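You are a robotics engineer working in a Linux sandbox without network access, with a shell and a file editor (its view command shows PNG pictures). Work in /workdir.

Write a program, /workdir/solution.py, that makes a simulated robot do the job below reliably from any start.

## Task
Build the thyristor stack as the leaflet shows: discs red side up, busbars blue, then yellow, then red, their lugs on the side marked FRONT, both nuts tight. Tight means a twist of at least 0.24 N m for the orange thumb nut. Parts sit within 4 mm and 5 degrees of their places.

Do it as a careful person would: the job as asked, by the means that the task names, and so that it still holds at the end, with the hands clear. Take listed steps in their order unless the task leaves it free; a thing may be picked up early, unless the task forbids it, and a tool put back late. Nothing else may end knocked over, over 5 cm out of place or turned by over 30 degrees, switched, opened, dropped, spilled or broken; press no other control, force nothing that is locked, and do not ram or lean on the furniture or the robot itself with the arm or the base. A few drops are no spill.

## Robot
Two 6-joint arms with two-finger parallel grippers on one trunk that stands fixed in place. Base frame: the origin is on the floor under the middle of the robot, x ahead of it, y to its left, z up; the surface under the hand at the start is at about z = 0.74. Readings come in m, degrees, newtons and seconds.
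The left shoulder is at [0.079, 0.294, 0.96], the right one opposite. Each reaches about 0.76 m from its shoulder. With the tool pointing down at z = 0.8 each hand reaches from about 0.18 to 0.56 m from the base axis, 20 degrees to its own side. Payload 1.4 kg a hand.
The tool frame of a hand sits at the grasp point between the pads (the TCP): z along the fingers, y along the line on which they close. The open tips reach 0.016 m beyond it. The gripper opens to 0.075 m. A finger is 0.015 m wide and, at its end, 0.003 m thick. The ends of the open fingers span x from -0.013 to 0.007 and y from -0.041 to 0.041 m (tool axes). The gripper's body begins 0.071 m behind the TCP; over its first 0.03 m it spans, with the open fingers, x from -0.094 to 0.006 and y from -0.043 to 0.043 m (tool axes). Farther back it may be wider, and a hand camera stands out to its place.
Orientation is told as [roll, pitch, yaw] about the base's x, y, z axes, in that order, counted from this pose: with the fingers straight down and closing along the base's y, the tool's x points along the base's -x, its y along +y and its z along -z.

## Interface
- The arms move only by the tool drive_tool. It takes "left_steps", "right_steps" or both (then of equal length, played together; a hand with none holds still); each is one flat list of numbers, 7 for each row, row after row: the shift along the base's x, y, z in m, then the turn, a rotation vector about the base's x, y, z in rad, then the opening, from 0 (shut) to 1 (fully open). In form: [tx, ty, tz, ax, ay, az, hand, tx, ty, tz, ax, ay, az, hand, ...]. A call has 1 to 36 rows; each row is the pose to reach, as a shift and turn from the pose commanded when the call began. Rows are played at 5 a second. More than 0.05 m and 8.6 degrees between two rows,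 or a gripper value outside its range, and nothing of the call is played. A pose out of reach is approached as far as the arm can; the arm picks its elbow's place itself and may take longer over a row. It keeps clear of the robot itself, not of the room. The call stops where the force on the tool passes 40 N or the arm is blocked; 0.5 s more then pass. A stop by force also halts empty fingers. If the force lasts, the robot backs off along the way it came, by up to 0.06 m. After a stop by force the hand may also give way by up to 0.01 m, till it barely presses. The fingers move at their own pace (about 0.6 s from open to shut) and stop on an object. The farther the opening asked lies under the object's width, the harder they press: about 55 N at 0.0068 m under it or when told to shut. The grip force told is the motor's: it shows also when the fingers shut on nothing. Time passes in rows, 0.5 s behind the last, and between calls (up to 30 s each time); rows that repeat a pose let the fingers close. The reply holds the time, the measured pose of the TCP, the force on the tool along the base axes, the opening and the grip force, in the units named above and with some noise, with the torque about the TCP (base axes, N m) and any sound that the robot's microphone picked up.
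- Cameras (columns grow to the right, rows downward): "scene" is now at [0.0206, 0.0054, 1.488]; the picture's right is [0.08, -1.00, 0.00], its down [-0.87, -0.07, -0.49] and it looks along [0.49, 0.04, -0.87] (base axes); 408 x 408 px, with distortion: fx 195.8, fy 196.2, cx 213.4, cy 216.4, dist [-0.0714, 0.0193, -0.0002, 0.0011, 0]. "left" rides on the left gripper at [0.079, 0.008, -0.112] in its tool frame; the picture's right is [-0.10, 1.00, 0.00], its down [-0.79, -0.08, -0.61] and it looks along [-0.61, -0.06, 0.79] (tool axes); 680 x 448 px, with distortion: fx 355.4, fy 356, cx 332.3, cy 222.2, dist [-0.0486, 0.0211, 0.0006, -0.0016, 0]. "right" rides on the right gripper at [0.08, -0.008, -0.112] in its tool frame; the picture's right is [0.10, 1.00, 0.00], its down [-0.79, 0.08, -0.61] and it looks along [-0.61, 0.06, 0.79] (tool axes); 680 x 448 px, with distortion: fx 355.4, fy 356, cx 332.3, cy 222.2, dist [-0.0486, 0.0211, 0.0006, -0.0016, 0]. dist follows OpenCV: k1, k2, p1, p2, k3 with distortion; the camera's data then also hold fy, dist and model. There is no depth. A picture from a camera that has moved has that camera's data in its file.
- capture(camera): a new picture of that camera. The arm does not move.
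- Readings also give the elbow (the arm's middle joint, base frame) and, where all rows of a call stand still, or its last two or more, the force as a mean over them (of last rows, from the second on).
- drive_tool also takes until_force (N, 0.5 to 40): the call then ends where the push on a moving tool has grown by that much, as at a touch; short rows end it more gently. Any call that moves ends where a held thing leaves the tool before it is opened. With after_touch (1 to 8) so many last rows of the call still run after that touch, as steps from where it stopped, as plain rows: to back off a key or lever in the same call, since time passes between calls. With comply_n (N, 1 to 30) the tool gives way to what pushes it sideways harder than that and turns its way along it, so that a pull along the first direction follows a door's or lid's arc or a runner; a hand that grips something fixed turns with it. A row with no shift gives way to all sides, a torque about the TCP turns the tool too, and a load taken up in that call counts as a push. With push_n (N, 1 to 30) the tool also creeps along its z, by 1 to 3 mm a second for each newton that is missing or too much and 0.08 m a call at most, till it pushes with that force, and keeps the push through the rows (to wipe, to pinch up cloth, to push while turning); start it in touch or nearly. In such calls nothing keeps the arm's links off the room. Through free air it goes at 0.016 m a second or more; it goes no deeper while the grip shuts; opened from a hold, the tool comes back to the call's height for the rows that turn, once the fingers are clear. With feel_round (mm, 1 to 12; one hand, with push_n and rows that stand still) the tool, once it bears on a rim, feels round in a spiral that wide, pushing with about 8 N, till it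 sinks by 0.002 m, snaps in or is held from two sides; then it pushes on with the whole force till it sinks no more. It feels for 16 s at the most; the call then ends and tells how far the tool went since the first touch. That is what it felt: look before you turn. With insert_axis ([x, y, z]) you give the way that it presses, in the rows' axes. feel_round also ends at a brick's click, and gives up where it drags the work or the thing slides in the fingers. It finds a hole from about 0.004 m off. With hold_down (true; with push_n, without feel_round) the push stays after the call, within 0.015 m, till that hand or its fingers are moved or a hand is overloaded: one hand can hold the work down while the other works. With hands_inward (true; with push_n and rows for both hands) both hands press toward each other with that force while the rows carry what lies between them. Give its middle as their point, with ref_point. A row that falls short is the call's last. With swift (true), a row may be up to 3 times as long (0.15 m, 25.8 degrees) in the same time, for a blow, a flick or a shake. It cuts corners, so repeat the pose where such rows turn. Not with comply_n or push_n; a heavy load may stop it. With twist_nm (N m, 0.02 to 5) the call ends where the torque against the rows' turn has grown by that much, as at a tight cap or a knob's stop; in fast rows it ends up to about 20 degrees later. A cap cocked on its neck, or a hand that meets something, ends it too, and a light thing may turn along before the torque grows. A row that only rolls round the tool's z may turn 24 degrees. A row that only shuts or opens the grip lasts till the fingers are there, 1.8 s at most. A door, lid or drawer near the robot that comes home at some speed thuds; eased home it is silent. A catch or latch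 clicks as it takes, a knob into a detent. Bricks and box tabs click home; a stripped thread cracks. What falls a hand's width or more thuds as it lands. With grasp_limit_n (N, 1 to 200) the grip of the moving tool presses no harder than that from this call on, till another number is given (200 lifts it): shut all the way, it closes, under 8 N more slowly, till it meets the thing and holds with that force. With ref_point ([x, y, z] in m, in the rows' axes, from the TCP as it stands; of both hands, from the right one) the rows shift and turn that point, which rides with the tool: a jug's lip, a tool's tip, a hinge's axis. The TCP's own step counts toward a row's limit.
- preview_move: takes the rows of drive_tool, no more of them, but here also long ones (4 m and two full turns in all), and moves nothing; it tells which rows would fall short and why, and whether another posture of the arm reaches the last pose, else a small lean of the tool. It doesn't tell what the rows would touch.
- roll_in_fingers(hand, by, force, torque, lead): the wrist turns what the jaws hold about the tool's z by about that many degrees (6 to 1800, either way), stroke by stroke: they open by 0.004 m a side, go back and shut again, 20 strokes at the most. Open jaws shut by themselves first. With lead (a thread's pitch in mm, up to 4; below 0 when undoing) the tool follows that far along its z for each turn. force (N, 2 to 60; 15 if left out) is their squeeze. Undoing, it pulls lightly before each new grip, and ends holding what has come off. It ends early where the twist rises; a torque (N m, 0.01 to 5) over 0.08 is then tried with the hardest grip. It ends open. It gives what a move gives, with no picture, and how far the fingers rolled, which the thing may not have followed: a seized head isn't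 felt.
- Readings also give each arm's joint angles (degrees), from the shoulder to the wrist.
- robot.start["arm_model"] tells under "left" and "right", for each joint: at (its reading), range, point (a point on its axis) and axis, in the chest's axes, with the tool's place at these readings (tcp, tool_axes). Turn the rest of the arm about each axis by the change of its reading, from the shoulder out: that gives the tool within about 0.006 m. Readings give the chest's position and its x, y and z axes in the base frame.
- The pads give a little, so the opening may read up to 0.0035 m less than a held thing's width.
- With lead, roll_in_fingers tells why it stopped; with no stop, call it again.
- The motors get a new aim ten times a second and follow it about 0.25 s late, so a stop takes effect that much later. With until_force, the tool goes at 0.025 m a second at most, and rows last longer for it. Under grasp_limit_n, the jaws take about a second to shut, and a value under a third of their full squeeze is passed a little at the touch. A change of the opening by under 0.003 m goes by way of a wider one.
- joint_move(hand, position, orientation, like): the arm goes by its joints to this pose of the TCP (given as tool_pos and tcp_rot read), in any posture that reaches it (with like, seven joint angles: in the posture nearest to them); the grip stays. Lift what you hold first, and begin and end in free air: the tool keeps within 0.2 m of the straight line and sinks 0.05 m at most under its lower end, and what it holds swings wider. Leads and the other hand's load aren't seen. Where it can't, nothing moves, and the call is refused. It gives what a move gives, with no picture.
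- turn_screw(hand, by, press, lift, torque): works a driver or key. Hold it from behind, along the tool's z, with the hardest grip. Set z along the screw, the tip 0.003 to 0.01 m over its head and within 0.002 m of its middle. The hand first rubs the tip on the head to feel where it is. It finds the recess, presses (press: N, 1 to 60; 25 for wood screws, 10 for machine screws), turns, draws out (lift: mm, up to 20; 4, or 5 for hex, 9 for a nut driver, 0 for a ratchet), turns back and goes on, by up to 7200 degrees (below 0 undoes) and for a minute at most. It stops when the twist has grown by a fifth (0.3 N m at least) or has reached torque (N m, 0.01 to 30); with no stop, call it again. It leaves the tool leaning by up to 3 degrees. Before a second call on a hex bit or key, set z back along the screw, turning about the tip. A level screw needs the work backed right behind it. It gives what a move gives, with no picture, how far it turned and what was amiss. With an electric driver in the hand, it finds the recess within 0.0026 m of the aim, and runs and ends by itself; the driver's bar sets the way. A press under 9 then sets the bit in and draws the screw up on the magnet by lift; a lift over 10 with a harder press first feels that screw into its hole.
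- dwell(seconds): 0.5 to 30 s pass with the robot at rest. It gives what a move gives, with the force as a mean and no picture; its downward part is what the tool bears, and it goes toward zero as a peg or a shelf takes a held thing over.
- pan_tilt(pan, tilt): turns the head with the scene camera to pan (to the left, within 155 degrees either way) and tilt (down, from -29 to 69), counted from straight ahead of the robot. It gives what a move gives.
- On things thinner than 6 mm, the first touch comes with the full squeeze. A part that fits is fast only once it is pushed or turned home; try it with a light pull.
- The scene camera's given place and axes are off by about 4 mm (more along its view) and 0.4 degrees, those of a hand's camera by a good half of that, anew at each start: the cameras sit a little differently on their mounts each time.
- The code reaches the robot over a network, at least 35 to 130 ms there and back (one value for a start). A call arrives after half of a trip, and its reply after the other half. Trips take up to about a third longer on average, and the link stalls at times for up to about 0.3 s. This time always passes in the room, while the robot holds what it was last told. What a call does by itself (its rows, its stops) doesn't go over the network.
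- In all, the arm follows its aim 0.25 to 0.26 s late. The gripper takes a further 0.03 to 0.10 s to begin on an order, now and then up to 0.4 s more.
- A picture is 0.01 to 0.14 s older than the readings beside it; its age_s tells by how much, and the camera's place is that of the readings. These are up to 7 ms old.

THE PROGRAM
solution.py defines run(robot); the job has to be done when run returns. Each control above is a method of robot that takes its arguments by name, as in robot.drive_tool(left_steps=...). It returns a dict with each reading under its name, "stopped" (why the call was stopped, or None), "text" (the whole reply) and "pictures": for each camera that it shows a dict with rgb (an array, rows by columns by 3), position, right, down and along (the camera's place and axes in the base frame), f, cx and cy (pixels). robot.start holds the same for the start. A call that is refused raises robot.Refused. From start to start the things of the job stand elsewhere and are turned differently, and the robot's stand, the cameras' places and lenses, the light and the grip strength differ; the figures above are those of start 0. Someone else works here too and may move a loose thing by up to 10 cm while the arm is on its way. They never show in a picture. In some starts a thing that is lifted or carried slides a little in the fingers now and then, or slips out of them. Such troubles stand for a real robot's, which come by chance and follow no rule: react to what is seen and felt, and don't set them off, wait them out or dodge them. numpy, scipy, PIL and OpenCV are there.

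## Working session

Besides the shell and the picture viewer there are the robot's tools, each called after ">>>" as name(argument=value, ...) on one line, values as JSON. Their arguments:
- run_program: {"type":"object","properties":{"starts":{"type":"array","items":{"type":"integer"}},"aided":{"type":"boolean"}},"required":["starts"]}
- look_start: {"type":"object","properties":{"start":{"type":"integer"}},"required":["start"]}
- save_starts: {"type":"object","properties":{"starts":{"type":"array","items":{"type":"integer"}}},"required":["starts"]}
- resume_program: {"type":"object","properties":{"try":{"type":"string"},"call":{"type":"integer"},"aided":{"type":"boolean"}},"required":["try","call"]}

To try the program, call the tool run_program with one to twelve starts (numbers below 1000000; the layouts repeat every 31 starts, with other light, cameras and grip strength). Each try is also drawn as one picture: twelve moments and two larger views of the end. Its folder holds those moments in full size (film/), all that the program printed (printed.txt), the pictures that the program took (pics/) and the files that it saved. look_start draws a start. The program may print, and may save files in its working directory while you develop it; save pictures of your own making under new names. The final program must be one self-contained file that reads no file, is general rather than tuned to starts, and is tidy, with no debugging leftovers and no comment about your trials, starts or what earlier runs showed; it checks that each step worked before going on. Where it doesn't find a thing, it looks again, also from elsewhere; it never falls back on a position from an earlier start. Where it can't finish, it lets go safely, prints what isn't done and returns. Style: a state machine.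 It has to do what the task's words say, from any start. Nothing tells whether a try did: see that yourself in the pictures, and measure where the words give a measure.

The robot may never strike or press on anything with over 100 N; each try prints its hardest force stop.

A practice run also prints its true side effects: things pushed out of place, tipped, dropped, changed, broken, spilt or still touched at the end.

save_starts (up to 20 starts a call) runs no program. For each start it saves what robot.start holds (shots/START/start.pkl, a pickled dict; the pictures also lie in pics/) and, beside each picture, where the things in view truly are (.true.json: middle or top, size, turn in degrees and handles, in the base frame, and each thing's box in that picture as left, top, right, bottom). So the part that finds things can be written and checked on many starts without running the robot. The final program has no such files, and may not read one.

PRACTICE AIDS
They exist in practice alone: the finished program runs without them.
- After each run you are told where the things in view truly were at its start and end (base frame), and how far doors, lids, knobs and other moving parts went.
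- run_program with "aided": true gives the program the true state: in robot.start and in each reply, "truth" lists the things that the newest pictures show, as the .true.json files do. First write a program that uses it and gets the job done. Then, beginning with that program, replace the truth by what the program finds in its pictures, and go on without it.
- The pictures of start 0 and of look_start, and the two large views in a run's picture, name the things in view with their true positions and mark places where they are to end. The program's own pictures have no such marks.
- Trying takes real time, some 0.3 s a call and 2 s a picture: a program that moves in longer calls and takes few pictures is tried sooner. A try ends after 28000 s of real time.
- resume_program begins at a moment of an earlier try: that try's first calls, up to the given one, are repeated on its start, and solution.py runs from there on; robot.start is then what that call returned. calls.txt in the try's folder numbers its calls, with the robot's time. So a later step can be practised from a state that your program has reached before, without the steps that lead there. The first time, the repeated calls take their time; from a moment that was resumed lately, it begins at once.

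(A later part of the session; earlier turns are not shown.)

View /workdir/m.png

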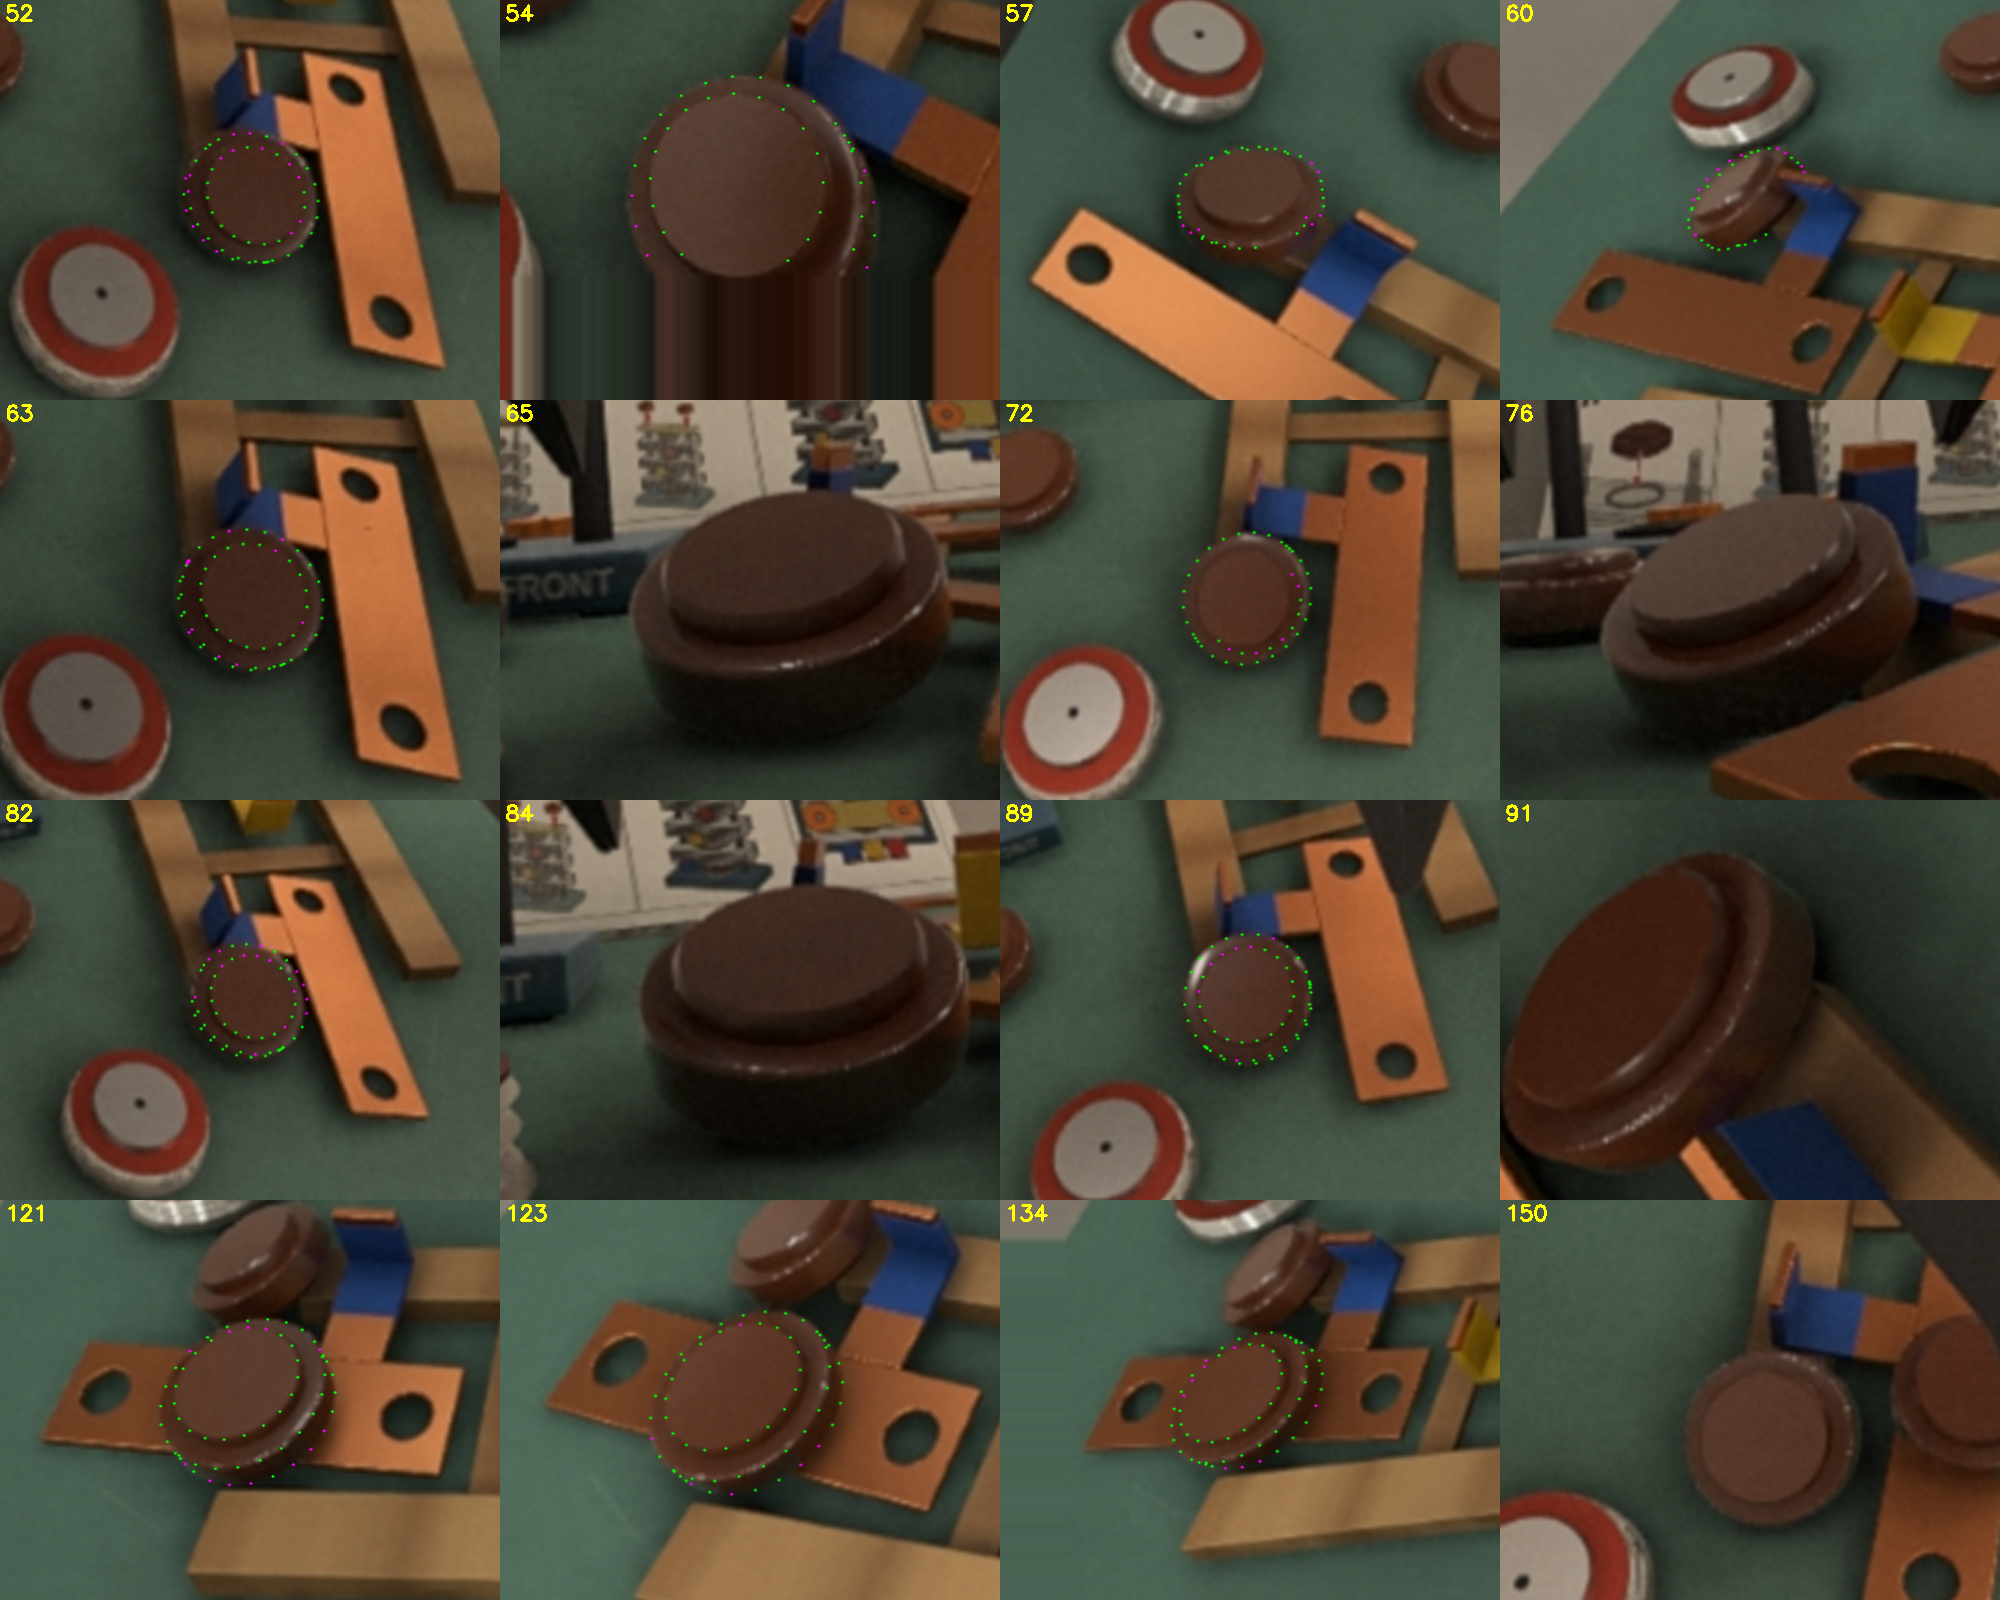

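```bash
cd /workdir; wc -l src/*.py dev/*.py; ls; ls runs 2>/dev/null | tail
```

```text
   167 src/a_geometry.py
   354 src/b_shapes.py
   167 src/c_belief.py
   225 src/d_vision.py
   133 src/e_room.py
   136 src/f_arm.py
   198 src/g_eyes.py
   375 src/h_planner.py
   598 src/m_job.py
     8 src/z_run.py
    24 dev/base.py
     9 dev/build.py
    35 dev/col.py
    15 dev/col2.py
    60 dev/collect.py
    11 dev/crop.py
    30 dev/dbg.py
    49 dev/det.py
    21 dev/e1.py
    20 dev/e2.py
     6 dev/ed.py
    72 dev/fing.py
   151 dev/hooks.py
    49 dev/kin.py
     6 dev/lab.py
     3 dev/lib.py
    61 dev/mock.py
    14 dev/mont.py
    23 dev/off.py
     7 dev/plays.py
    23 dev/rep.py
   179 dev/see0.py
    23 dev/t1.py
    12 dev/t10.py
    11 dev/t11.py
     3 dev/t12.py
    17 dev/t13.py
    27 dev/t2.py
    50 dev/t3.py
    27 dev/t4.py
    22 dev/t5.py
    41 dev/t6.py
    15 dev/t7.py
    13 dev/t8.py
    45 dev/t9.py
    22 dev/tfind.py
    15 dev/x_haul.py
    39 dev/x_nut.py
    14 dev/x_prev.py
  3625 total
dev
m.png
pics
runs
shots
solution.py
src
start0
survey.py
survey2.py
t2.txt
012_start22
013_start22
014_start0
015_start0
016_start0
016_start22
017_start0
017_start22
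018_start0
018_start22
```

```bash
cd /workdir; cat src/a_geometry.py src/b_shapes.py src/c_belief.py
```

```text
from collections import namedtuple
from contextlib import suppress
from functools import cached_property

import cv2
import numpy as np
from scipy import ndimage
from scipy.sparse.csgraph import dijkstra
from scipy.spatial import ConvexHull
from scipy.spatial.transform import Rotation

MM, DEG = 1e-3, np.pi / 180
EX, EY, EZ = np.eye(3)
TABLE = 0.74


class Trouble(Exception):
    """A step did not work out."""


# ---------------------------------------------------------------- rigid motions

def shift(x=0.0, y=0.0, z=0.0):
    x, y, z = np.broadcast_arrays(x, y, z)
    T = np.tile(np.eye(4), x.shape + (1, 1))
    T[..., :3, 3] = np.stack([x, y, z], -1)
    return T


def turn(axis, angle):
    """Turn about the x (0), y (1) or z (2) axis."""
    i, j = (axis + 1) % 3, (axis + 2) % 3
    T = np.tile(np.eye(4), np.shape(angle) + (1, 1))
    T[..., i, i] = T[..., j, j] = np.cos(angle)
    T[..., j, i] = np.sin(angle)
    T[..., i, j] = -np.sin(angle)
    return T


def inv(T):
    out = T.copy()
    out[..., :3, :3] = T[..., :3, :3].swapaxes(-1, -2)
    out[..., :3, 3:] = -out[..., :3, :3] @ T[..., :3, 3:]
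    return out


def carry(T, points):
    return points @ T[..., :3, :3].swapaxes(-1, -2) + T[..., None, :3, 3]


def nudge(x):
    """The motion of a shift and a rotation vector."""
    x = np.asarray(x, float)
    T = shift(x[..., 0], x[..., 1], x[..., 2])
    T[..., :3, :3] = Rotation.from_rotvec(x[..., 3:]).as_matrix()
    return T


def step_between(A, B):
    """Shift and rotation vector from A to B, in the axes that both are given in."""
    spin = Rotation.from_matrix(B[..., :3, :3] @ A[..., :3, :3].swapaxes(-1, -2))
    return np.concatenate([B[..., :3, 3] - A[..., :3, 3], spin.as_rotvec()], -1)


def stepped(A, step):
    T = nudge(step)
    T[..., :3, :3] = T[..., :3, :3] @ A[..., :3, :3]
    T[..., :3, 3] += A[..., :3, 3]
    return T


def between(A, B, count):
    return stepped(A, np.linspace(0, 1, count + 1)[1:, None] * step_between(A, B))


def adjoint(T):
    R, p = T[:3, :3], T[:3, 3]
    return np.block([[R, np.cross(p, R.T).T], [np.zeros((3, 3)), R]])


def norm(v):
    return np.linalg.norm(v, axis=-1)


def yaw_of(T):
    return np.arctan2(T[..., 1, 0], T[..., 0, 0])


def wrap(angle, period=2 * np.pi):
    return (angle + period / 2) % period - period / 2


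def grid(*axes):
    """All combinations of the given values, as one flat array for each axis."""
    return [a.ravel() for a in np.meshgrid(*axes, indexing='ij')]


def spread(xy, z, tilt, yaw):
    """Standard deviations of a pose, from mm and degrees."""
    return np.array([xy * MM, xy * MM, z * MM, tilt * DEG, tilt * DEG, yaw * DEG])


DOWN = turn(1, np.pi)


def tool_axes(heading, lean, roll=0.0):
    """The tool pointing down, leant forward along its heading, rolled about its fingers."""
    return turn(2, heading) @ turn(1, -np.asarray(lean)) @ turn(2, roll) @ DOWN


# ---------------------------------------------------------------- convex solids

FACES = 14


def solid(corners):
    """Half-spaces (normal, offset) of the hull of some points, padded to one length."""
    planes = np.unique(ConvexHull(corners).equations.round(7), axis=0) * [1, 1, 1, -1]
    return planes[np.arange(FACES) % len(planes)]


def box_corners(low, high):
    return np.stack(grid(*zip(low, high)), 1).astype(float)


def moved_solids(T, solids):
    normals = solids[..., :3] @ T[:3, :3].T
    return np.concatenate([normals, solids[..., 3:] + normals @ T[:3, 3:]], -1)


def hidden(eye, points, solids):
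    """Which points lie behind one of the solids."""
    if not len(solids) or not len(points):
        return np.zeros(len(points), bool)
    rays = points - eye
    slope = (rays @ solids[..., :3].reshape(-1, 3).T).reshape(len(rays), -1, FACES)
    t = (solids[..., 3] - solids[..., :3] @ eye - 0.3 * MM) / (slope + 1e-12)
    enter = np.where(slope < 0, t, 0).max(2)
    leave = np.where(slope < 0, 9, t).min(2)
    return (enter < np.minimum(leave, 1 - MM / norm(rays)[:, None])).any(1)


def box_distance(points, low, high):
    out = np.maximum(low - points, points - high)
    return norm(np.maximum(out, 0)) + np.minimum(out.max(-1), 0)


class Field:
    """Distance to a union of convex hulls, looked up in a grid."""

    def __init__(self, hulls, cell, pad=0.036):
        corners = np.vstack(hulls)
        self.cell, self.low = cell, corners.min(0) - pad
        self.size = np.ceil((corners.max(0) + pad - self.low) / cell).astype(int) + 1
        x, y, z = np.ix_(*[self.low[k] + cell * np.arange(self.size[k]) for k in range(3)])
        free = np.ones(self.size, bool)
        for hull in hulls:
            free &= np.any([a * x + b * y + c * z > d + cell / 2
                            for a, b, c, d in ConvexHull(hull).equations * [1, 1, 1, -1]], 0)
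        distance = ndimage.distance_transform_edt(free) - ndimage.distance_transform_edt(~free)
        self.values = (distance * cell).astype(np.float32)

    def __call__(self, points):
        index = np.clip(((points - self.low) / self.cell + 0.5).astype(np.int32), 0, self.size - 1)
        return self.values[index[..., 0], index[..., 1], index[..., 2]]


# ---------------------------------------------------------------- the parts, drawn in mm

ROD_X, ROD_TOP = 42 * MM, 188 * MM
HOLES = np.array([[-ROD_X, 0, 0], [ROD_X, 0, 0]])
CLUMP = 15 * MM
PAD = np.array([[1, 0, 13]]) * MM
TIP = np.array([[-5, 0, 16], [6, 0, 16]]) * MM
LEANS = (0, 10, 20, 28, 35, 40, 44, 48, 52, 56)

# Two shades of each colour against the mat: the logarithms of red to green, of blue to green and of the brightness.
COLOURS = {'mat': [(0.0, 0.0, 0.1), (0.07, 0.0, -0.6)], 'black': [(0.3, 0.08, -0.2), (0.28, 0.11, -1.3)],
           'grey': [(0.3, 0.07, 0.3), (0.33, 0.04, 0.9)], 'slate': [(0.0, 0.26, 0.0), (0.03, 0.27, -0.8)],
           'blue': [(-0.1, 0.62, -0.3), (-0.4, 0.72, -0.8)], 'yellow': [(0.52, -1.0, 0.0), (0.52, -1.7, -0.6)],
           'red': [(1.0, -0.1, -0.3), (1.55, -0.1, -0.7)], 'orange': [(0.76, -0.6, 0.15), (0.88, -1.05, -0.2)],
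           'copper': [(0.72, -0.33, 0.5), (0.83, -0.42, -0.2)], 'brown': [(0.55, -0.05, -0.2), (0.7, -0.17, -0.6)],
           'brass': [(0.38, -0.45, 0.15), (0.35, -0.6, -0.4)], 'wood': [(0.52, -0.26, 0.45), (0.57, -0.31, 0.0)]}
MAT, BLACK = 0, 1


def around(count):
    a = (np.arange(count) + 0.5) * 2 * np.pi / count
    return np.c_[np.cos(a), np.sin(a), 0 * a]


def spaced(low, high, gap):
    return np.linspace(low, high, int(np.ceil((high - low) / gap)) + 1)


class Shape:
    """Edges and coloured spots to see a thing by; hulls and skin points to keep clear of it."""

    def __init__(self, name, height, symmetry, weight):
        self.name, self.height, self.symmetry, self.weight = name, height * MM, symmetry, weight
        self.edges, self.drums, self.spots, self.hulls, self.skin, self.grips = [], [], [], [], [], []
        self.slabs, self.pinches, self.rests = [], [], [(np.eye(4), spread(50, 0.2, 0.15, 40))]

    def edge(self, point, along, first, second, dark, outline_only):
        self.edges.append(np.r_[np.multiply(point, MM), along, first, second, dark, outline_only])

    def line(self, a, b, face, out, count):
        for point in np.linspace(a, b, count + 2)[1:-1]:
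            self.edge(point, np.subtract(b, a) / norm(np.subtract(b, a)), face, out, 0 * EZ, False)

    def circle(self, x, z, radius, up, out, count, outline_only=False, dark=0):
        for e in around(count):
            self.edge([x, 0, z] + radius * e, np.cross(EZ, e), up * EZ, out * e, dark * e, outline_only)

    def box(self, low, high, counts=(0, 0, 0), outline_only=False):
        ends, axes = np.array([low, high], float), np.eye(3)
        self.hulls.append(box_corners(low, high) * MM)
        points = np.stack(grid(*[spaced(a, b, 5) for a, b in zip(low, high)]), 1)
        self.skin.append(points[(points[:, None] == ends).any((1, 2))] * MM)
        for k, count in enumerate(counts):
            i, j = (k + 1) % 3, (k + 2) % 3
            for a, b, t in zip(*grid([0, 1], [0, 1], (np.arange(count) + 0.5) / max(count, 1))):
                point = np.zeros(3)
                point[[i, j, k]] = ends[a, i], ends[b, j], low[k] + t * (high[k] - low[k])
                self.edge(point, axes[k], axes[i] * (2 * a - 1), axes[j] * (2 * b - 1), 0 * EZ, outline_only)

    def drum(self, x, radius, low, high, sides=0, dark=0):
        rims = [[x, 0, z] + radius * around(12) for z in (low, high)]
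        self.hulls.append(np.vstack(rims) * MM)
        self.skin += [([x, 0, z] + radius * around(int(radius * 1.3) + 2)) * MM for z in spaced(low, high, 5)]
        self.skin += [([x, 0, high] + r * around(int(r) + 1)) * MM for r in spaced(0, radius, 6)]
        for t in (np.arange(sides) + 0.5) / max(sides, 1):
            self.drums.append([x * MM, 0, (low + t * (high - low)) * MM, radius * MM, dark])

    def ring(self, z):
        for radius, out in ((19.4, 1), (17.0, -1)):
            self.circle(0, z + 3, radius, 1, out, 18, True, -out)
            self.circle(0, z, radius, -1, out, 18, True, -out)
        self.skin.append((18.5 * around(24) + [0, 0, z + 3]) * MM)

    def holes(self, low, high, radius, dark):
        for x in (-42, 42):
            self.circle(x, high, radius, 1, -1, 10, not dark, -dark)
            self.circle(x, low, radius, -1, -1, 10, not dark, -dark)

    def paint(self, colour, points, normal=EZ):
        points = np.stack(grid(*points), 1) if isinstance(points, tuple) else points
        self.spots.append(np.c_[points * MM, np.broadcast_to(normal, points.shape),
                                np.full(len(points), list(COLOURS).index(colour))])

    def grip(self, width, x, y, low, heading, leans, cost=0.0):
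        """Ways to pinch the thing on the upright line through (x, y), with the fingertips down to a height."""
        for lean in leans:
            T = tool_axes(heading * DEG, lean * DEG)
            T[:3, 3] = np.array([x, y, 0]) * MM - carry(T, PAD)[0]
            T[2, 3] = low * MM - carry(T, TIP)[:, 2].min() + T[2, 3]
            self.grips.append((T, width * MM, cost + abs(lean) / 40))

    def pinch(self, width, point, axis):
        """Ways to pinch the thing, however it lies, along one of its axes through a point; the deepest first."""
        along = (turn(2, np.pi / 2), np.eye(4), turn(0, np.pi / 2))[axis]
        depths, pitches = grid([8 * MM, 4 * MM, 0], np.arange(0, 360, 6) * DEG)
        T = shift(*np.multiply(point, MM)) @ along @ turn(1, pitches) @ shift(*(np.outer(depths, EZ) - PAD).T)
        self.pinches.append((T, width * MM, 1 - depths / depths.max()))

    def tumbles(self, *rolls):
        """After a fall it may lie askew on something, or rolled about its x axis by one of some angles."""
        for T in turn(0, np.array((0,) + rolls) * DEG):
            self.rests.append((shift(z=6 * MM - carry(T, np.vstack(self.hulls))[:, 2].min()) @ T, spread(50, 9, 14, 40)))

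    def finish(self):
        count = int(round(2 * np.pi / (self.symmetry or 10 * DEG)))
        self.twins = turn(2, np.arange(count) * 2 * np.pi / count)
        self.edges, self.drums = np.array(self.edges), np.array(self.drums).reshape(-1, 5)
        self.spots, self.corners = np.vstack(self.spots), np.vstack(self.hulls)
        self.solids = np.array([solid(hull) for hull in self.hulls])
        self.middle = (self.corners.min(0) + self.corners.max(0)) / 2
        self.radius = norm(self.corners - self.middle).max()
        return self

    @cached_property
    def field(self):
        return Field(self.hulls, 1.5 * MM)

    @cached_property
    def clumps(self):
        skin = np.vstack(self.skin)
        cells = np.unique(np.floor((skin - self.middle) / CLUMP + 0.5), axis=0, return_inverse=True)[1].ravel()
        clumps = [skin[cells == k] for k in range(cells.max() + 1)]
        return np.array([clump[np.linspace(0, len(clump) - 1, 16).round().astype(int)] for clump in clumps])

    def outline(self, eye):
        """Edge points that face an eye: their places, their directions and their darker sides."""
        E = self.edges
        view = eye - E[:, :3]
        view /= norm(view)[:, None]
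        a, b = (view * E[:, 6:9]).sum(1), (view * E[:, 9:12]).sum(1)
        sharp = np.where(E[:, 12:15].any(1), a > 0.15, (a > 0) | (b > 0))
        found = [E[np.where(E[:, 15] > 0, (a > 0) ^ (b > 0), sharp)][:, [0, 1, 2, 3, 4, 5, 12, 13, 14]]]
        centre, radius, dark = self.drums[:, :3], self.drums[:, 3:4], self.drums[:, 4:]
        toward = (eye - centre) * [1, 1, 0]
        cosine = np.minimum(radius / norm(toward)[:, None], 0.99)
        toward /= norm(toward)[:, None]
        for side in (1, -1):
            out = toward * cosine + side * np.cross(EZ, toward) * np.sqrt(1 - cosine ** 2)
            found.append(np.c_[centre + radius * out, 0 * out + EZ, out * dark])
        return np.vstack(found)


def mat_shape(half, viewers):
    """The mat on the bench. A side that none of the viewers stands before may have a wall."""
    s = Shape('mat', 0, 2 * np.pi, 0.0)
    s.hulls.append(box_corners(np.r_[-half, -0.04], np.r_[half, -0.01]))
    s.paint('mat', ([0], [0], [0]))
    for k, angle in enumerate(np.arange(4) * np.pi / 2):
        side, out, along = turn(2, angle), half[k % 2], half[1 - k % 2]
        if (viewers @ side[:3, 0]).max() > out:
            s.line(*carry(side, np.array([[out, -along, 0], [out, along, 0]])) / MM, EZ, side[:3, 0], 40)
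        else:
            s.slabs.append((side, np.array([out, -1.5, -1]), np.array([2, 1.5, 2])))
    return s.finish()


def leaflet_shape():
    s = Shape('leaflet', 265, 2 * np.pi, 0.0)
    face = shift(y=-96.5 * MM) @ turn(0, -20 * DEG)

    def on_face(across, up):
        return carry(face, np.stack(grid(across, [0], up), 1) * MM) / MM

    s.hulls.append(np.vstack([on_face([-210, 210], [0, 282]), [[-210, 96.5, 0], [210, 96.5, 0]]]) * MM)
    s.slabs.append((face, np.array([-0.21, 0, 0]), np.array([0.21, 0.1, 0.285])))
    s.line(*on_face([-210, 210], [0]), -face[:3, 1], -EZ, 30)
    for x in (-210, 210):
        s.line(*on_face([x], [0, 282]), -face[:3, 1], np.sign(x) * EX, 16)
    s.paint('grey', np.vstack([on_face(spaced(-200, 200, 20), [8, 60]), on_face([-202, 202], spaced(20, 120, 20))]))
    s.paint('mat', np.vstack([np.stack(grid(spaced(-200, 200, 20), [-106], [0]), 1),
                              np.stack(grid([-222, 222], spaced(-100, -60, 10), [0]), 1)]))
    return s.finish()


def foot_shape():
    s = Shape('foot', 15.5, np.pi, 12.0)
    s.box((-65, -37.5, 0), (65, 37.5, 15.5), (12, 7, 1))
    s.ring(15.5)
    for x in (-42, 42):
        s.drum(x, 5.1, 15.5, 162, sides=20, dark=-1)
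        s.drum(x, 3.8, 165, 187, sides=4)
        s.circle(x, 15.5, 5.1, -1, 1, 10, True, -1)
    s.paint('slate', (spaced(-59, 59, 17), [-31, -22, 22, 31], [15.5]))
    return s.finish()


def rest_shape():
    s = Shape('busbar rest', 10, np.pi, 1.0)
    for x in (-43, 43):
        s.box((x - 11, -125, 0), (x + 11, 125, 10), (3, 20, 0))
        s.paint('wood', ([x - 5, x + 5], spaced(-121, 121, 16), [10]))
        s.paint('mat', ([x - 5, x + 5], [-145, -137, 137, 145], [0]))
    for y in (-60, 60):
        s.box((-32, y - 6, 0), (32, y + 6, 4), (6, 0, 0), True)
        s.paint('wood', (spaced(-24, 24, 12), [y], [4]))
    return s.finish()


def block_shape():
    s = Shape('cooling block', 22, np.pi, 2.5)
    s.box((-55, -28, 0), (55, 28, 22), (12, 7, 0))
    s.ring(22)
    s.holes(0, 22, 6.5, 1)
    s.paint('grey', (spaced(-50, 50, 20), [-23, 23], [22]))
    s.paint('grey', ([-50, -28, 0, 28, 50], [-10, 10], [22]))
    s.paint('grey', (spaced(-50, 50, 20), [-23, -11, 11, 23], [0]), -EZ)
    for x in (-48, -42, -34, -24, -12, 0, 15, 30):
        s.grip(56, x, 0, 4, 0, (-20, -10) + LEANS, abs(x) / 15)
    for side in (-1, 1):
        s.paint('grey', (spaced(-50, 50, 25), [28 * side], [2, 20]), side * EY)
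        s.paint('grey', ([55 * side], [-10, 10], [6, 16]), side * EX)
        s.pinch(22, (34, 16 * side, 11), 2)
    for x in (0, 38):
        s.pinch(56, (x, 0, 11), 1)
    s.tumbles(180, 90)
    return s.finish()


def insulator_shape():
    s = Shape('insulator', 18, 0, 0.4)
    s.drum(0, 20.9, 4.3, 13.5, sides=3)
    s.drum(0, 15.5, 0, 18)
    for up, body, boss in ((1, 13.5, 18), (-1, 4.3, 0)):
        s.circle(0, body, 20.8, up, 1, 24, up < 0)
        s.circle(0, boss, 15.5, up, 1, 20, up < 0)
        s.paint('brown', np.vstack([18 * around(10) + body * EZ, 8 * around(5) + boss * EZ]), up * EZ)
    s.paint('brown', 21 * around(10) + 9 * EZ, around(10))
    s.grip(42, 0, 0, 2.5, 0, (-20, -12) + LEANS[:-1])
    s.grip(42, 0, 0, 6, 0, (56, 61, 63))
    s.pinch(42, (0, 0, 9), 1)
    s.tumbles(45, 90)
    return s.finish()


def disc_shape():
    s = Shape('disc', 20, 0, 1.2)
    s.drum(0, 23.5, 6, 16, sides=3)
    s.drum(0, 25, 4, 6)
    s.drum(0, 15.5, 0, 20)
    s.circle(0, 16, 23.4, 1, 1, 24)
    s.circle(0, 4, 25, -1, 1, 24, True)
    s.paint('red', 20.5 * around(14) + 16 * EZ)
    for up, boss in ((1, 20), (-1, 0)):
        s.circle(0, boss, 15.5, up, 1, 20, up < 0)
        s.paint('grey', 9 * around(7) + boss * EZ, up * EZ)
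    s.paint('grey', 20.5 * around(14) + 4 * EZ, -EZ)
    s.paint('grey', 23.5 * around(10) + 11 * EZ, around(10))
    s.grip(50, 0, 0, 2.5, 0, (-20, -12) + LEANS + (60, 63, 66, 69))
    s.pinch(50, (0, 0, 6), 1)
    s.tumbles(180, 45, 95, 135)
    return s.finish()


def busbar_shape(colour, x):
    s = Shape(colour + ' busbar', 3, 2 * np.pi, 1.0)
    s.rests = [(shift(z=7 * MM), spread(50, 5, 7, 40))]
    s.box((-53.7, -14.4, 0), (53.7, 14.4, 3), (12, 4, 0), True)
    s.box((x - 9, -50, 0), (x + 9, -14.4, 3), (0, 4, 0), True)
    s.box((x - 9, -50, 0), (x + 9, -46.5, 24), (4, 0, 4), True)
    s.holes(0, 3, 7.1, 0)
    for z, up in ((3, EZ), (0, -EZ)):
        s.paint(colour, ([x - 5, x + 5], [-42, -36], [z]), up)
        s.paint('copper', (spaced(-49, 49, 14), [-10, 10], [z]), up)
        s.paint('copper', ([x], [-20, -26], [z]), up)
    for y, out in ((-50, -EY), (-46.5, EY)):
        s.paint(colour, ([x - 5, x + 5], [y], [6, 15]), out)
    for heading in (90, -90):
        s.grip(18, x, -48, 3, heading, LEANS)
    for heading in (0, 180):
        s.grip(3.5, x, -48.2, 7, heading, LEANS[:7], 1)
    s.pinch(18, (x, -48, 11), 0)
    for end in (-44, 44):
        s.pinch(29, (end, 0, 1.5), 1)
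    s.tumbles(-161, 90, -60)
    return s.finish()


def bar_shape():
    s = Shape('clamp bar', 10, np.pi, 2.5)
    s.box((-58, -15, 0), (58, 15, 10), (12, 4, 1))
    s.holes(0, 10, 4.5, 1)
    for z, up in ((10, EZ), (0, -EZ)):
        s.paint('brass', (spaced(-53, 53, 12), [-10, 10], [z]), up)
    for side in (-1, 1):
        s.paint('brass', (spaced(-50, 50, 25), [15 * side], [5]), side * EY)
    for x in (-50, -35, -20, 0, 20):
        s.grip(30, x, 0, 1.5, 0, (-20, -10) + LEANS, abs(x) / 15)
    s.pinch(30, (25, 0, 5), 1)
    s.pinch(10, (20, 0, 5), 2)
    s.tumbles(90)
    return s.finish()


def nut_shape():
    s = Shape('thumb nut', 20, 0, 0.2)
    s.drum(0, 15.7, 6, 20, sides=4)
    s.drum(0, 8, 0, 6)
    s.circle(0, 20, 15.6, 1, 1, 24, True)
    s.circle(0, 6, 15.6, -1, 1, 24, True)
    s.circle(0, 20, 4.1, 1, -1, 8, False, -1)
    for z, up in ((20, EZ), (6, -EZ)):
        s.paint('orange', 12 * around(10) + z * EZ, up)
    s.paint('orange', 15 * around(10) + 13 * EZ, around(10))
    s.grip(31, 0, 0, 5, 0, LEANS)
    s.grip(31, 0, 0, 7, 0, (56, 60, 64))
    s.pinch(31, (0, 0, 13), 1)
    s.tumbles(180, 38, 90)
    return s.finish()


# ---------------------------------------------------------------- the gripper, drawn in mm

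FULL_OPENING = 0.075
FINGER_OUTLINE = np.array([[9.0, 16.6, -41.1], [7.2, 7.0, -13.5], [6.3, 2.7, 15.4], [5.0, 0.4, 15.9],
                           [-6.1, -0.1, 14.1], [-31.6, 0.6, -17.1]]) * MM
CAMERA_MIDDLE = np.array([0.087, 0, -0.122])


def slices(*rows):
    """A piece of a finger from its cuts: (z, far x, near x, thickness)."""
    return np.vstack([box_corners((far, 0, z), (near, thick, z)) for z, far, near, thick in rows]) * MM


class Gripper:
    FINGER = [slices((16, -5, 6, 3), (-12, -30, 7, 7)), slices((-12, -30, 7, 7), (-38, -60, 8, 17)),
              slices((-38, -60, 8, 17), (-51, -95, 8, 19), (-58, -95, 8, 21), (-72, -95, 8, 25))]

    def __init__(self, side):
        camera = shift(*CAMERA_MIDDLE + 0.008 * side * EY) @ turn(2, 5.8 * side * DEG) @ turn(1, -38 * DEG)
        self.body = [box_corners((-94, -44, -101), (6, 44, -70)) * MM,
                     np.vstack([[-44, 0, z] + 33 * around(12) for z in (-101, -190)]) * MM,
                     carry(camera, box_corners((-13.5,) * 3, (13.5,) * 3) * MM),
                     carry(camera, box_corners((-5,) * 3, (5,) * 3) * MM)]
        self.body[3] = np.vstack([self.body[3], box_corners((-20, -5, -133), (-20, 5, -117)) * MM])
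        self.finger_field, self.body_field = Field(self.FINGER, MM), Field(self.body, 2 * MM)
        self.finger_solids = np.array([solid(hull) for hull in self.FINGER])
        self.body_solids = np.array([solid(hull) for hull in self.body])

    def distance(self, points, opening, tips):
        """Distance of points from the gripper, with a discount on what lies at the fingertips."""
        folded = np.stack([points[..., 0], abs(points[..., 1]) - opening / 2, points[..., 2]], -1)
        discount = tips * np.clip(points[..., 2] / TIP[0, 2], 0, 1)
        return np.minimum(self.finger_field(folded) + discount, self.body_field(points))

    def corners(self, opening):
        finger = np.unique(np.vstack(self.FINGER), axis=0) + opening / 2 * EY
        return np.vstack([finger, finger * [1, -1, 1]]), np.vstack(self.body[:3])

    def solids(self, opening, own_eye):
        finger = moved_solids(shift(y=opening / 2), self.finger_solids)
        out = np.concatenate([finger, finger * [1, -1, 1, 1], self.body_solids[:2 if own_eye else 4]])
        return out + [0, 0, 0, (1.5 if own_eye else 4) * MM]


# ---------------------------------------------------------------- what the robot believes

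class Belief:
    """One Kalman filter over the errors of the arms, the cameras and all things."""

    def __init__(self):
        self.frames, self.cov = [], np.zeros((0, 0))

    def add(self, frame, sigma):
        frame.slot = slice(len(self.cov), len(self.cov) + len(sigma))
        self.frames.append(frame)
        self.cov = np.pad(self.cov, (0, len(sigma)))
        self.loosen(frame, sigma)

    def loosen(self, frame, sigma):
        self.cov[frame.slot, frame.slot] += np.diag(sigma ** 2) if sigma.ndim == 1 else sigma @ sigma.T

    def put(self, frame, T, sigma, parent=None):
        """Forget where a frame was: it is now at T in its parent."""
        frame.T, frame.parent = nudge(step_between(np.eye(4), T)), parent
        self.cov[frame.slot] = self.cov[:, frame.slot] = 0
        self.loosen(frame, sigma)

    def link(self, frame, other=None):
        """How the errors move a frame against another, in the frame's own axes."""
        J = frame.jacobian(len(self.cov))
        if other is not None:
            J = J - other.jacobian(len(self.cov))
        return adjoint(inv(frame.world())) @ J

    def doubt(self, frame, other=None):
        H = self.link(frame, other)
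        return H @ self.cov @ H.T

    def learn(self, frame, other, weight, pull, floor):
        """Take in a sighting, given as the normal equations of the frame's relative pose."""
        soften = np.linalg.inv(np.eye(6) + weight * floor ** 2)
        weight, pull = soften @ weight, soften @ pull
        H = self.link(frame, other)
        cross = self.cov @ H.T
        gain = cross @ np.linalg.inv(np.eye(6) + weight @ H @ cross)
        self.cov -= gain @ weight @ cross.T
        self.cov = (self.cov + self.cov.T) / 2
        change = gain @ pull
        for each in self.frames:
            each.correct(change[each.slot])


class Frame:
    """An uncertain pose in a parent frame, or in the room."""

    def __init__(self, belief, T, sigma, parent=None):
        self.T, self.parent = T, parent
        belief.add(self, sigma)

    def world(self):
        return self.T if self.parent is None else self.parent.world() @ self.T

    def jacobian(self, size):
        J = np.zeros((6, size)) if self.parent is None else self.parent.jacobian(size)
        J[:, self.slot] = adjoint(self.world())
        return J

    def correct(self, change):
        self.T = self.T @ nudge(change)


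SHOULDER_OUT, UPPER_ARM, FOREARM, WRIST_LINK = 0.02, 0.264, 0.2522, 0.074
FOREARM_RISE = 13.76 * DEG
WRIST_TO_TCP = shift(0.1663, 0, -0.0441) @ turn(1, np.pi / 2)
JOINT_AXES = [2, 1, 1, 1, 2, 0]
JOINT_LOW = np.array([-140, -88, 0, -88, -88, -118]) * DEG
JOINT_HIGH = np.array([140, 118, 161, 88, 88, 118]) * DEG


def chain(q):
    """Frames of the six joints and the tool for yaw, shoulder, bend, pitch, side and roll."""
    links = [shift(), shift(SHOULDER_OUT), shift(z=UPPER_ARM) @ turn(1, -np.pi / 2),
             shift(FOREARM) @ turn(1, FOREARM_RISE), shift(WRIST_LINK), shift()]
    frames = [np.eye(4)]
    for k, link in enumerate(links):
        frames.append(frames[-1] @ link @ turn(JOINT_AXES[k], q[..., k]))
    return np.stack(frames[1:] + [frames[-1] @ WRIST_TO_TCP], -3)


def unchain(T):
    """Joint angles for a tool pose, elbow up. Out of reach, the bend is zero."""
    W = T @ inv(WRIST_TO_TCP)
    yaw = np.arctan2(W[..., 1, 3], W[..., 0, 3])
    M = turn(2, -yaw) @ W
    pitch = wrap(np.arctan2(-M[..., 2, 0], M[..., 0, 0]) - np.pi / 2) + np.pi / 2
    out = M[..., 0, 3] - SHOULDER_OUT - WRIST_LINK * np.cos(pitch)
    up = M[..., 2, 3] + WRIST_LINK * np.sin(pitch)
    cosine = (out ** 2 + up ** 2 - UPPER_ARM ** 2 - FOREARM ** 2) / (2 * UPPER_ARM * FOREARM)
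    bend = np.arccos(np.clip(cosine, -1, 1))
    rise = np.arctan2(up, out) + np.arctan2(FOREARM * np.sin(bend), UPPER_ARM + FOREARM * np.cos(bend))
    return np.stack([yaw, np.pi / 2 - rise, bend, pitch + rise - bend - FOREARM_RISE,
                     np.arcsin(np.clip(M[..., 1, 0], -1, 1)), np.arctan2(-M[..., 1, 2], M[..., 1, 1])], -1)


def joint_lines(frames):
    axes = np.stack([frames[..., k, :3, axis] for k, axis in enumerate(JOINT_AXES)], -2)
    return frames[..., :6, :3, 3], axes


def weight_torque(frames, point, first=6):
    """Torque of one newton of weight at a point on each joint before it."""
    places, axes = joint_lines(frames)
    return -np.cross(axes, point[..., None, :] - places)[..., 2] * (np.arange(6) < first)


class Hand:
    """Where a tool truly is: the joints have offsets, give under load and have some play."""

    OFFSET = np.array([1.5, 2, 2, 3, 3, 3]) * DEG
    GIVE = np.array([0, 0.06, 0.1, 0.5, 0.5, 0.5]) * DEG
    PLAY = np.array([0.06, 0.05, 0.06, 0.12, 0.12, 0.15]) * DEG

    def __init__(self, belief, place):
        self.belief, self.place = belief, place
        self.base = Frame(belief, place, spread(2, 2, 0.3, 0.3))
        self.error, self.q, self.load = np.zeros(18), np.zeros(6), 0.0
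        belief.add(self, np.r_[self.OFFSET, self.GIVE, self.PLAY])

    def torque(self, q):
        F = chain(q)
        return (weight_torque(F, F[..., 2, :3, 3], 2) * 13 + weight_torque(F, F[..., 3, :3, 3], 3) * 10
                + weight_torque(F, carry(F[..., 6, :, :], np.array([[-0.044, 0, -0.11]]))[..., 0, :]) * 9
                + weight_torque(F, F[..., 6, :3, 3]) * self.load)

    def offset(self, q):
        return self.error[:6] + self.error[6:12] * self.torque(q) + self.error[12:]

    def frames(self, q):
        return self.base.T @ chain(q + self.offset(q))

    def world(self):
        return self.frames(self.q)[6]

    def joints(self, T, margin=3 * DEG, bend=14 * DEG):
        """Joint readings that bring the tool to T, and whether the arm can take them."""
        true = unchain(inv(self.base.T) @ T)
        q = true - self.offset(true - self.offset(true))
        ok = ((q > JOINT_LOW + margin) & (q < JOINT_HIGH - margin)).all(-1)
        return q, ok & (np.minimum(q[..., 2], true[..., 2]) > bend)

    def read(self, T):
        q = unchain(inv(self.place) @ T)
        keep = np.exp(-abs(q - self.q) / (3 * DEG) - 0.02)
        self.q = q
        self.error[12:] *= keep
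        cov, play = self.belief.cov, slice(self.slot.stop - 6, self.slot.stop)
        cov[play] *= keep[:, None]
        cov[:, play] *= keep
        cov[play, play] += np.diag((1 - keep ** 2) * self.PLAY ** 2)

    def jacobian(self, size):
        J = self.base.jacobian(size)
        places, axes = joint_lines(self.frames(self.q))
        screws = np.vstack([np.cross(places, axes).T, axes.T])
        J[:, self.slot] = np.hstack([screws, screws * self.torque(self.q), screws])
        return J

    def correct(self, change):
        self.error += change
```

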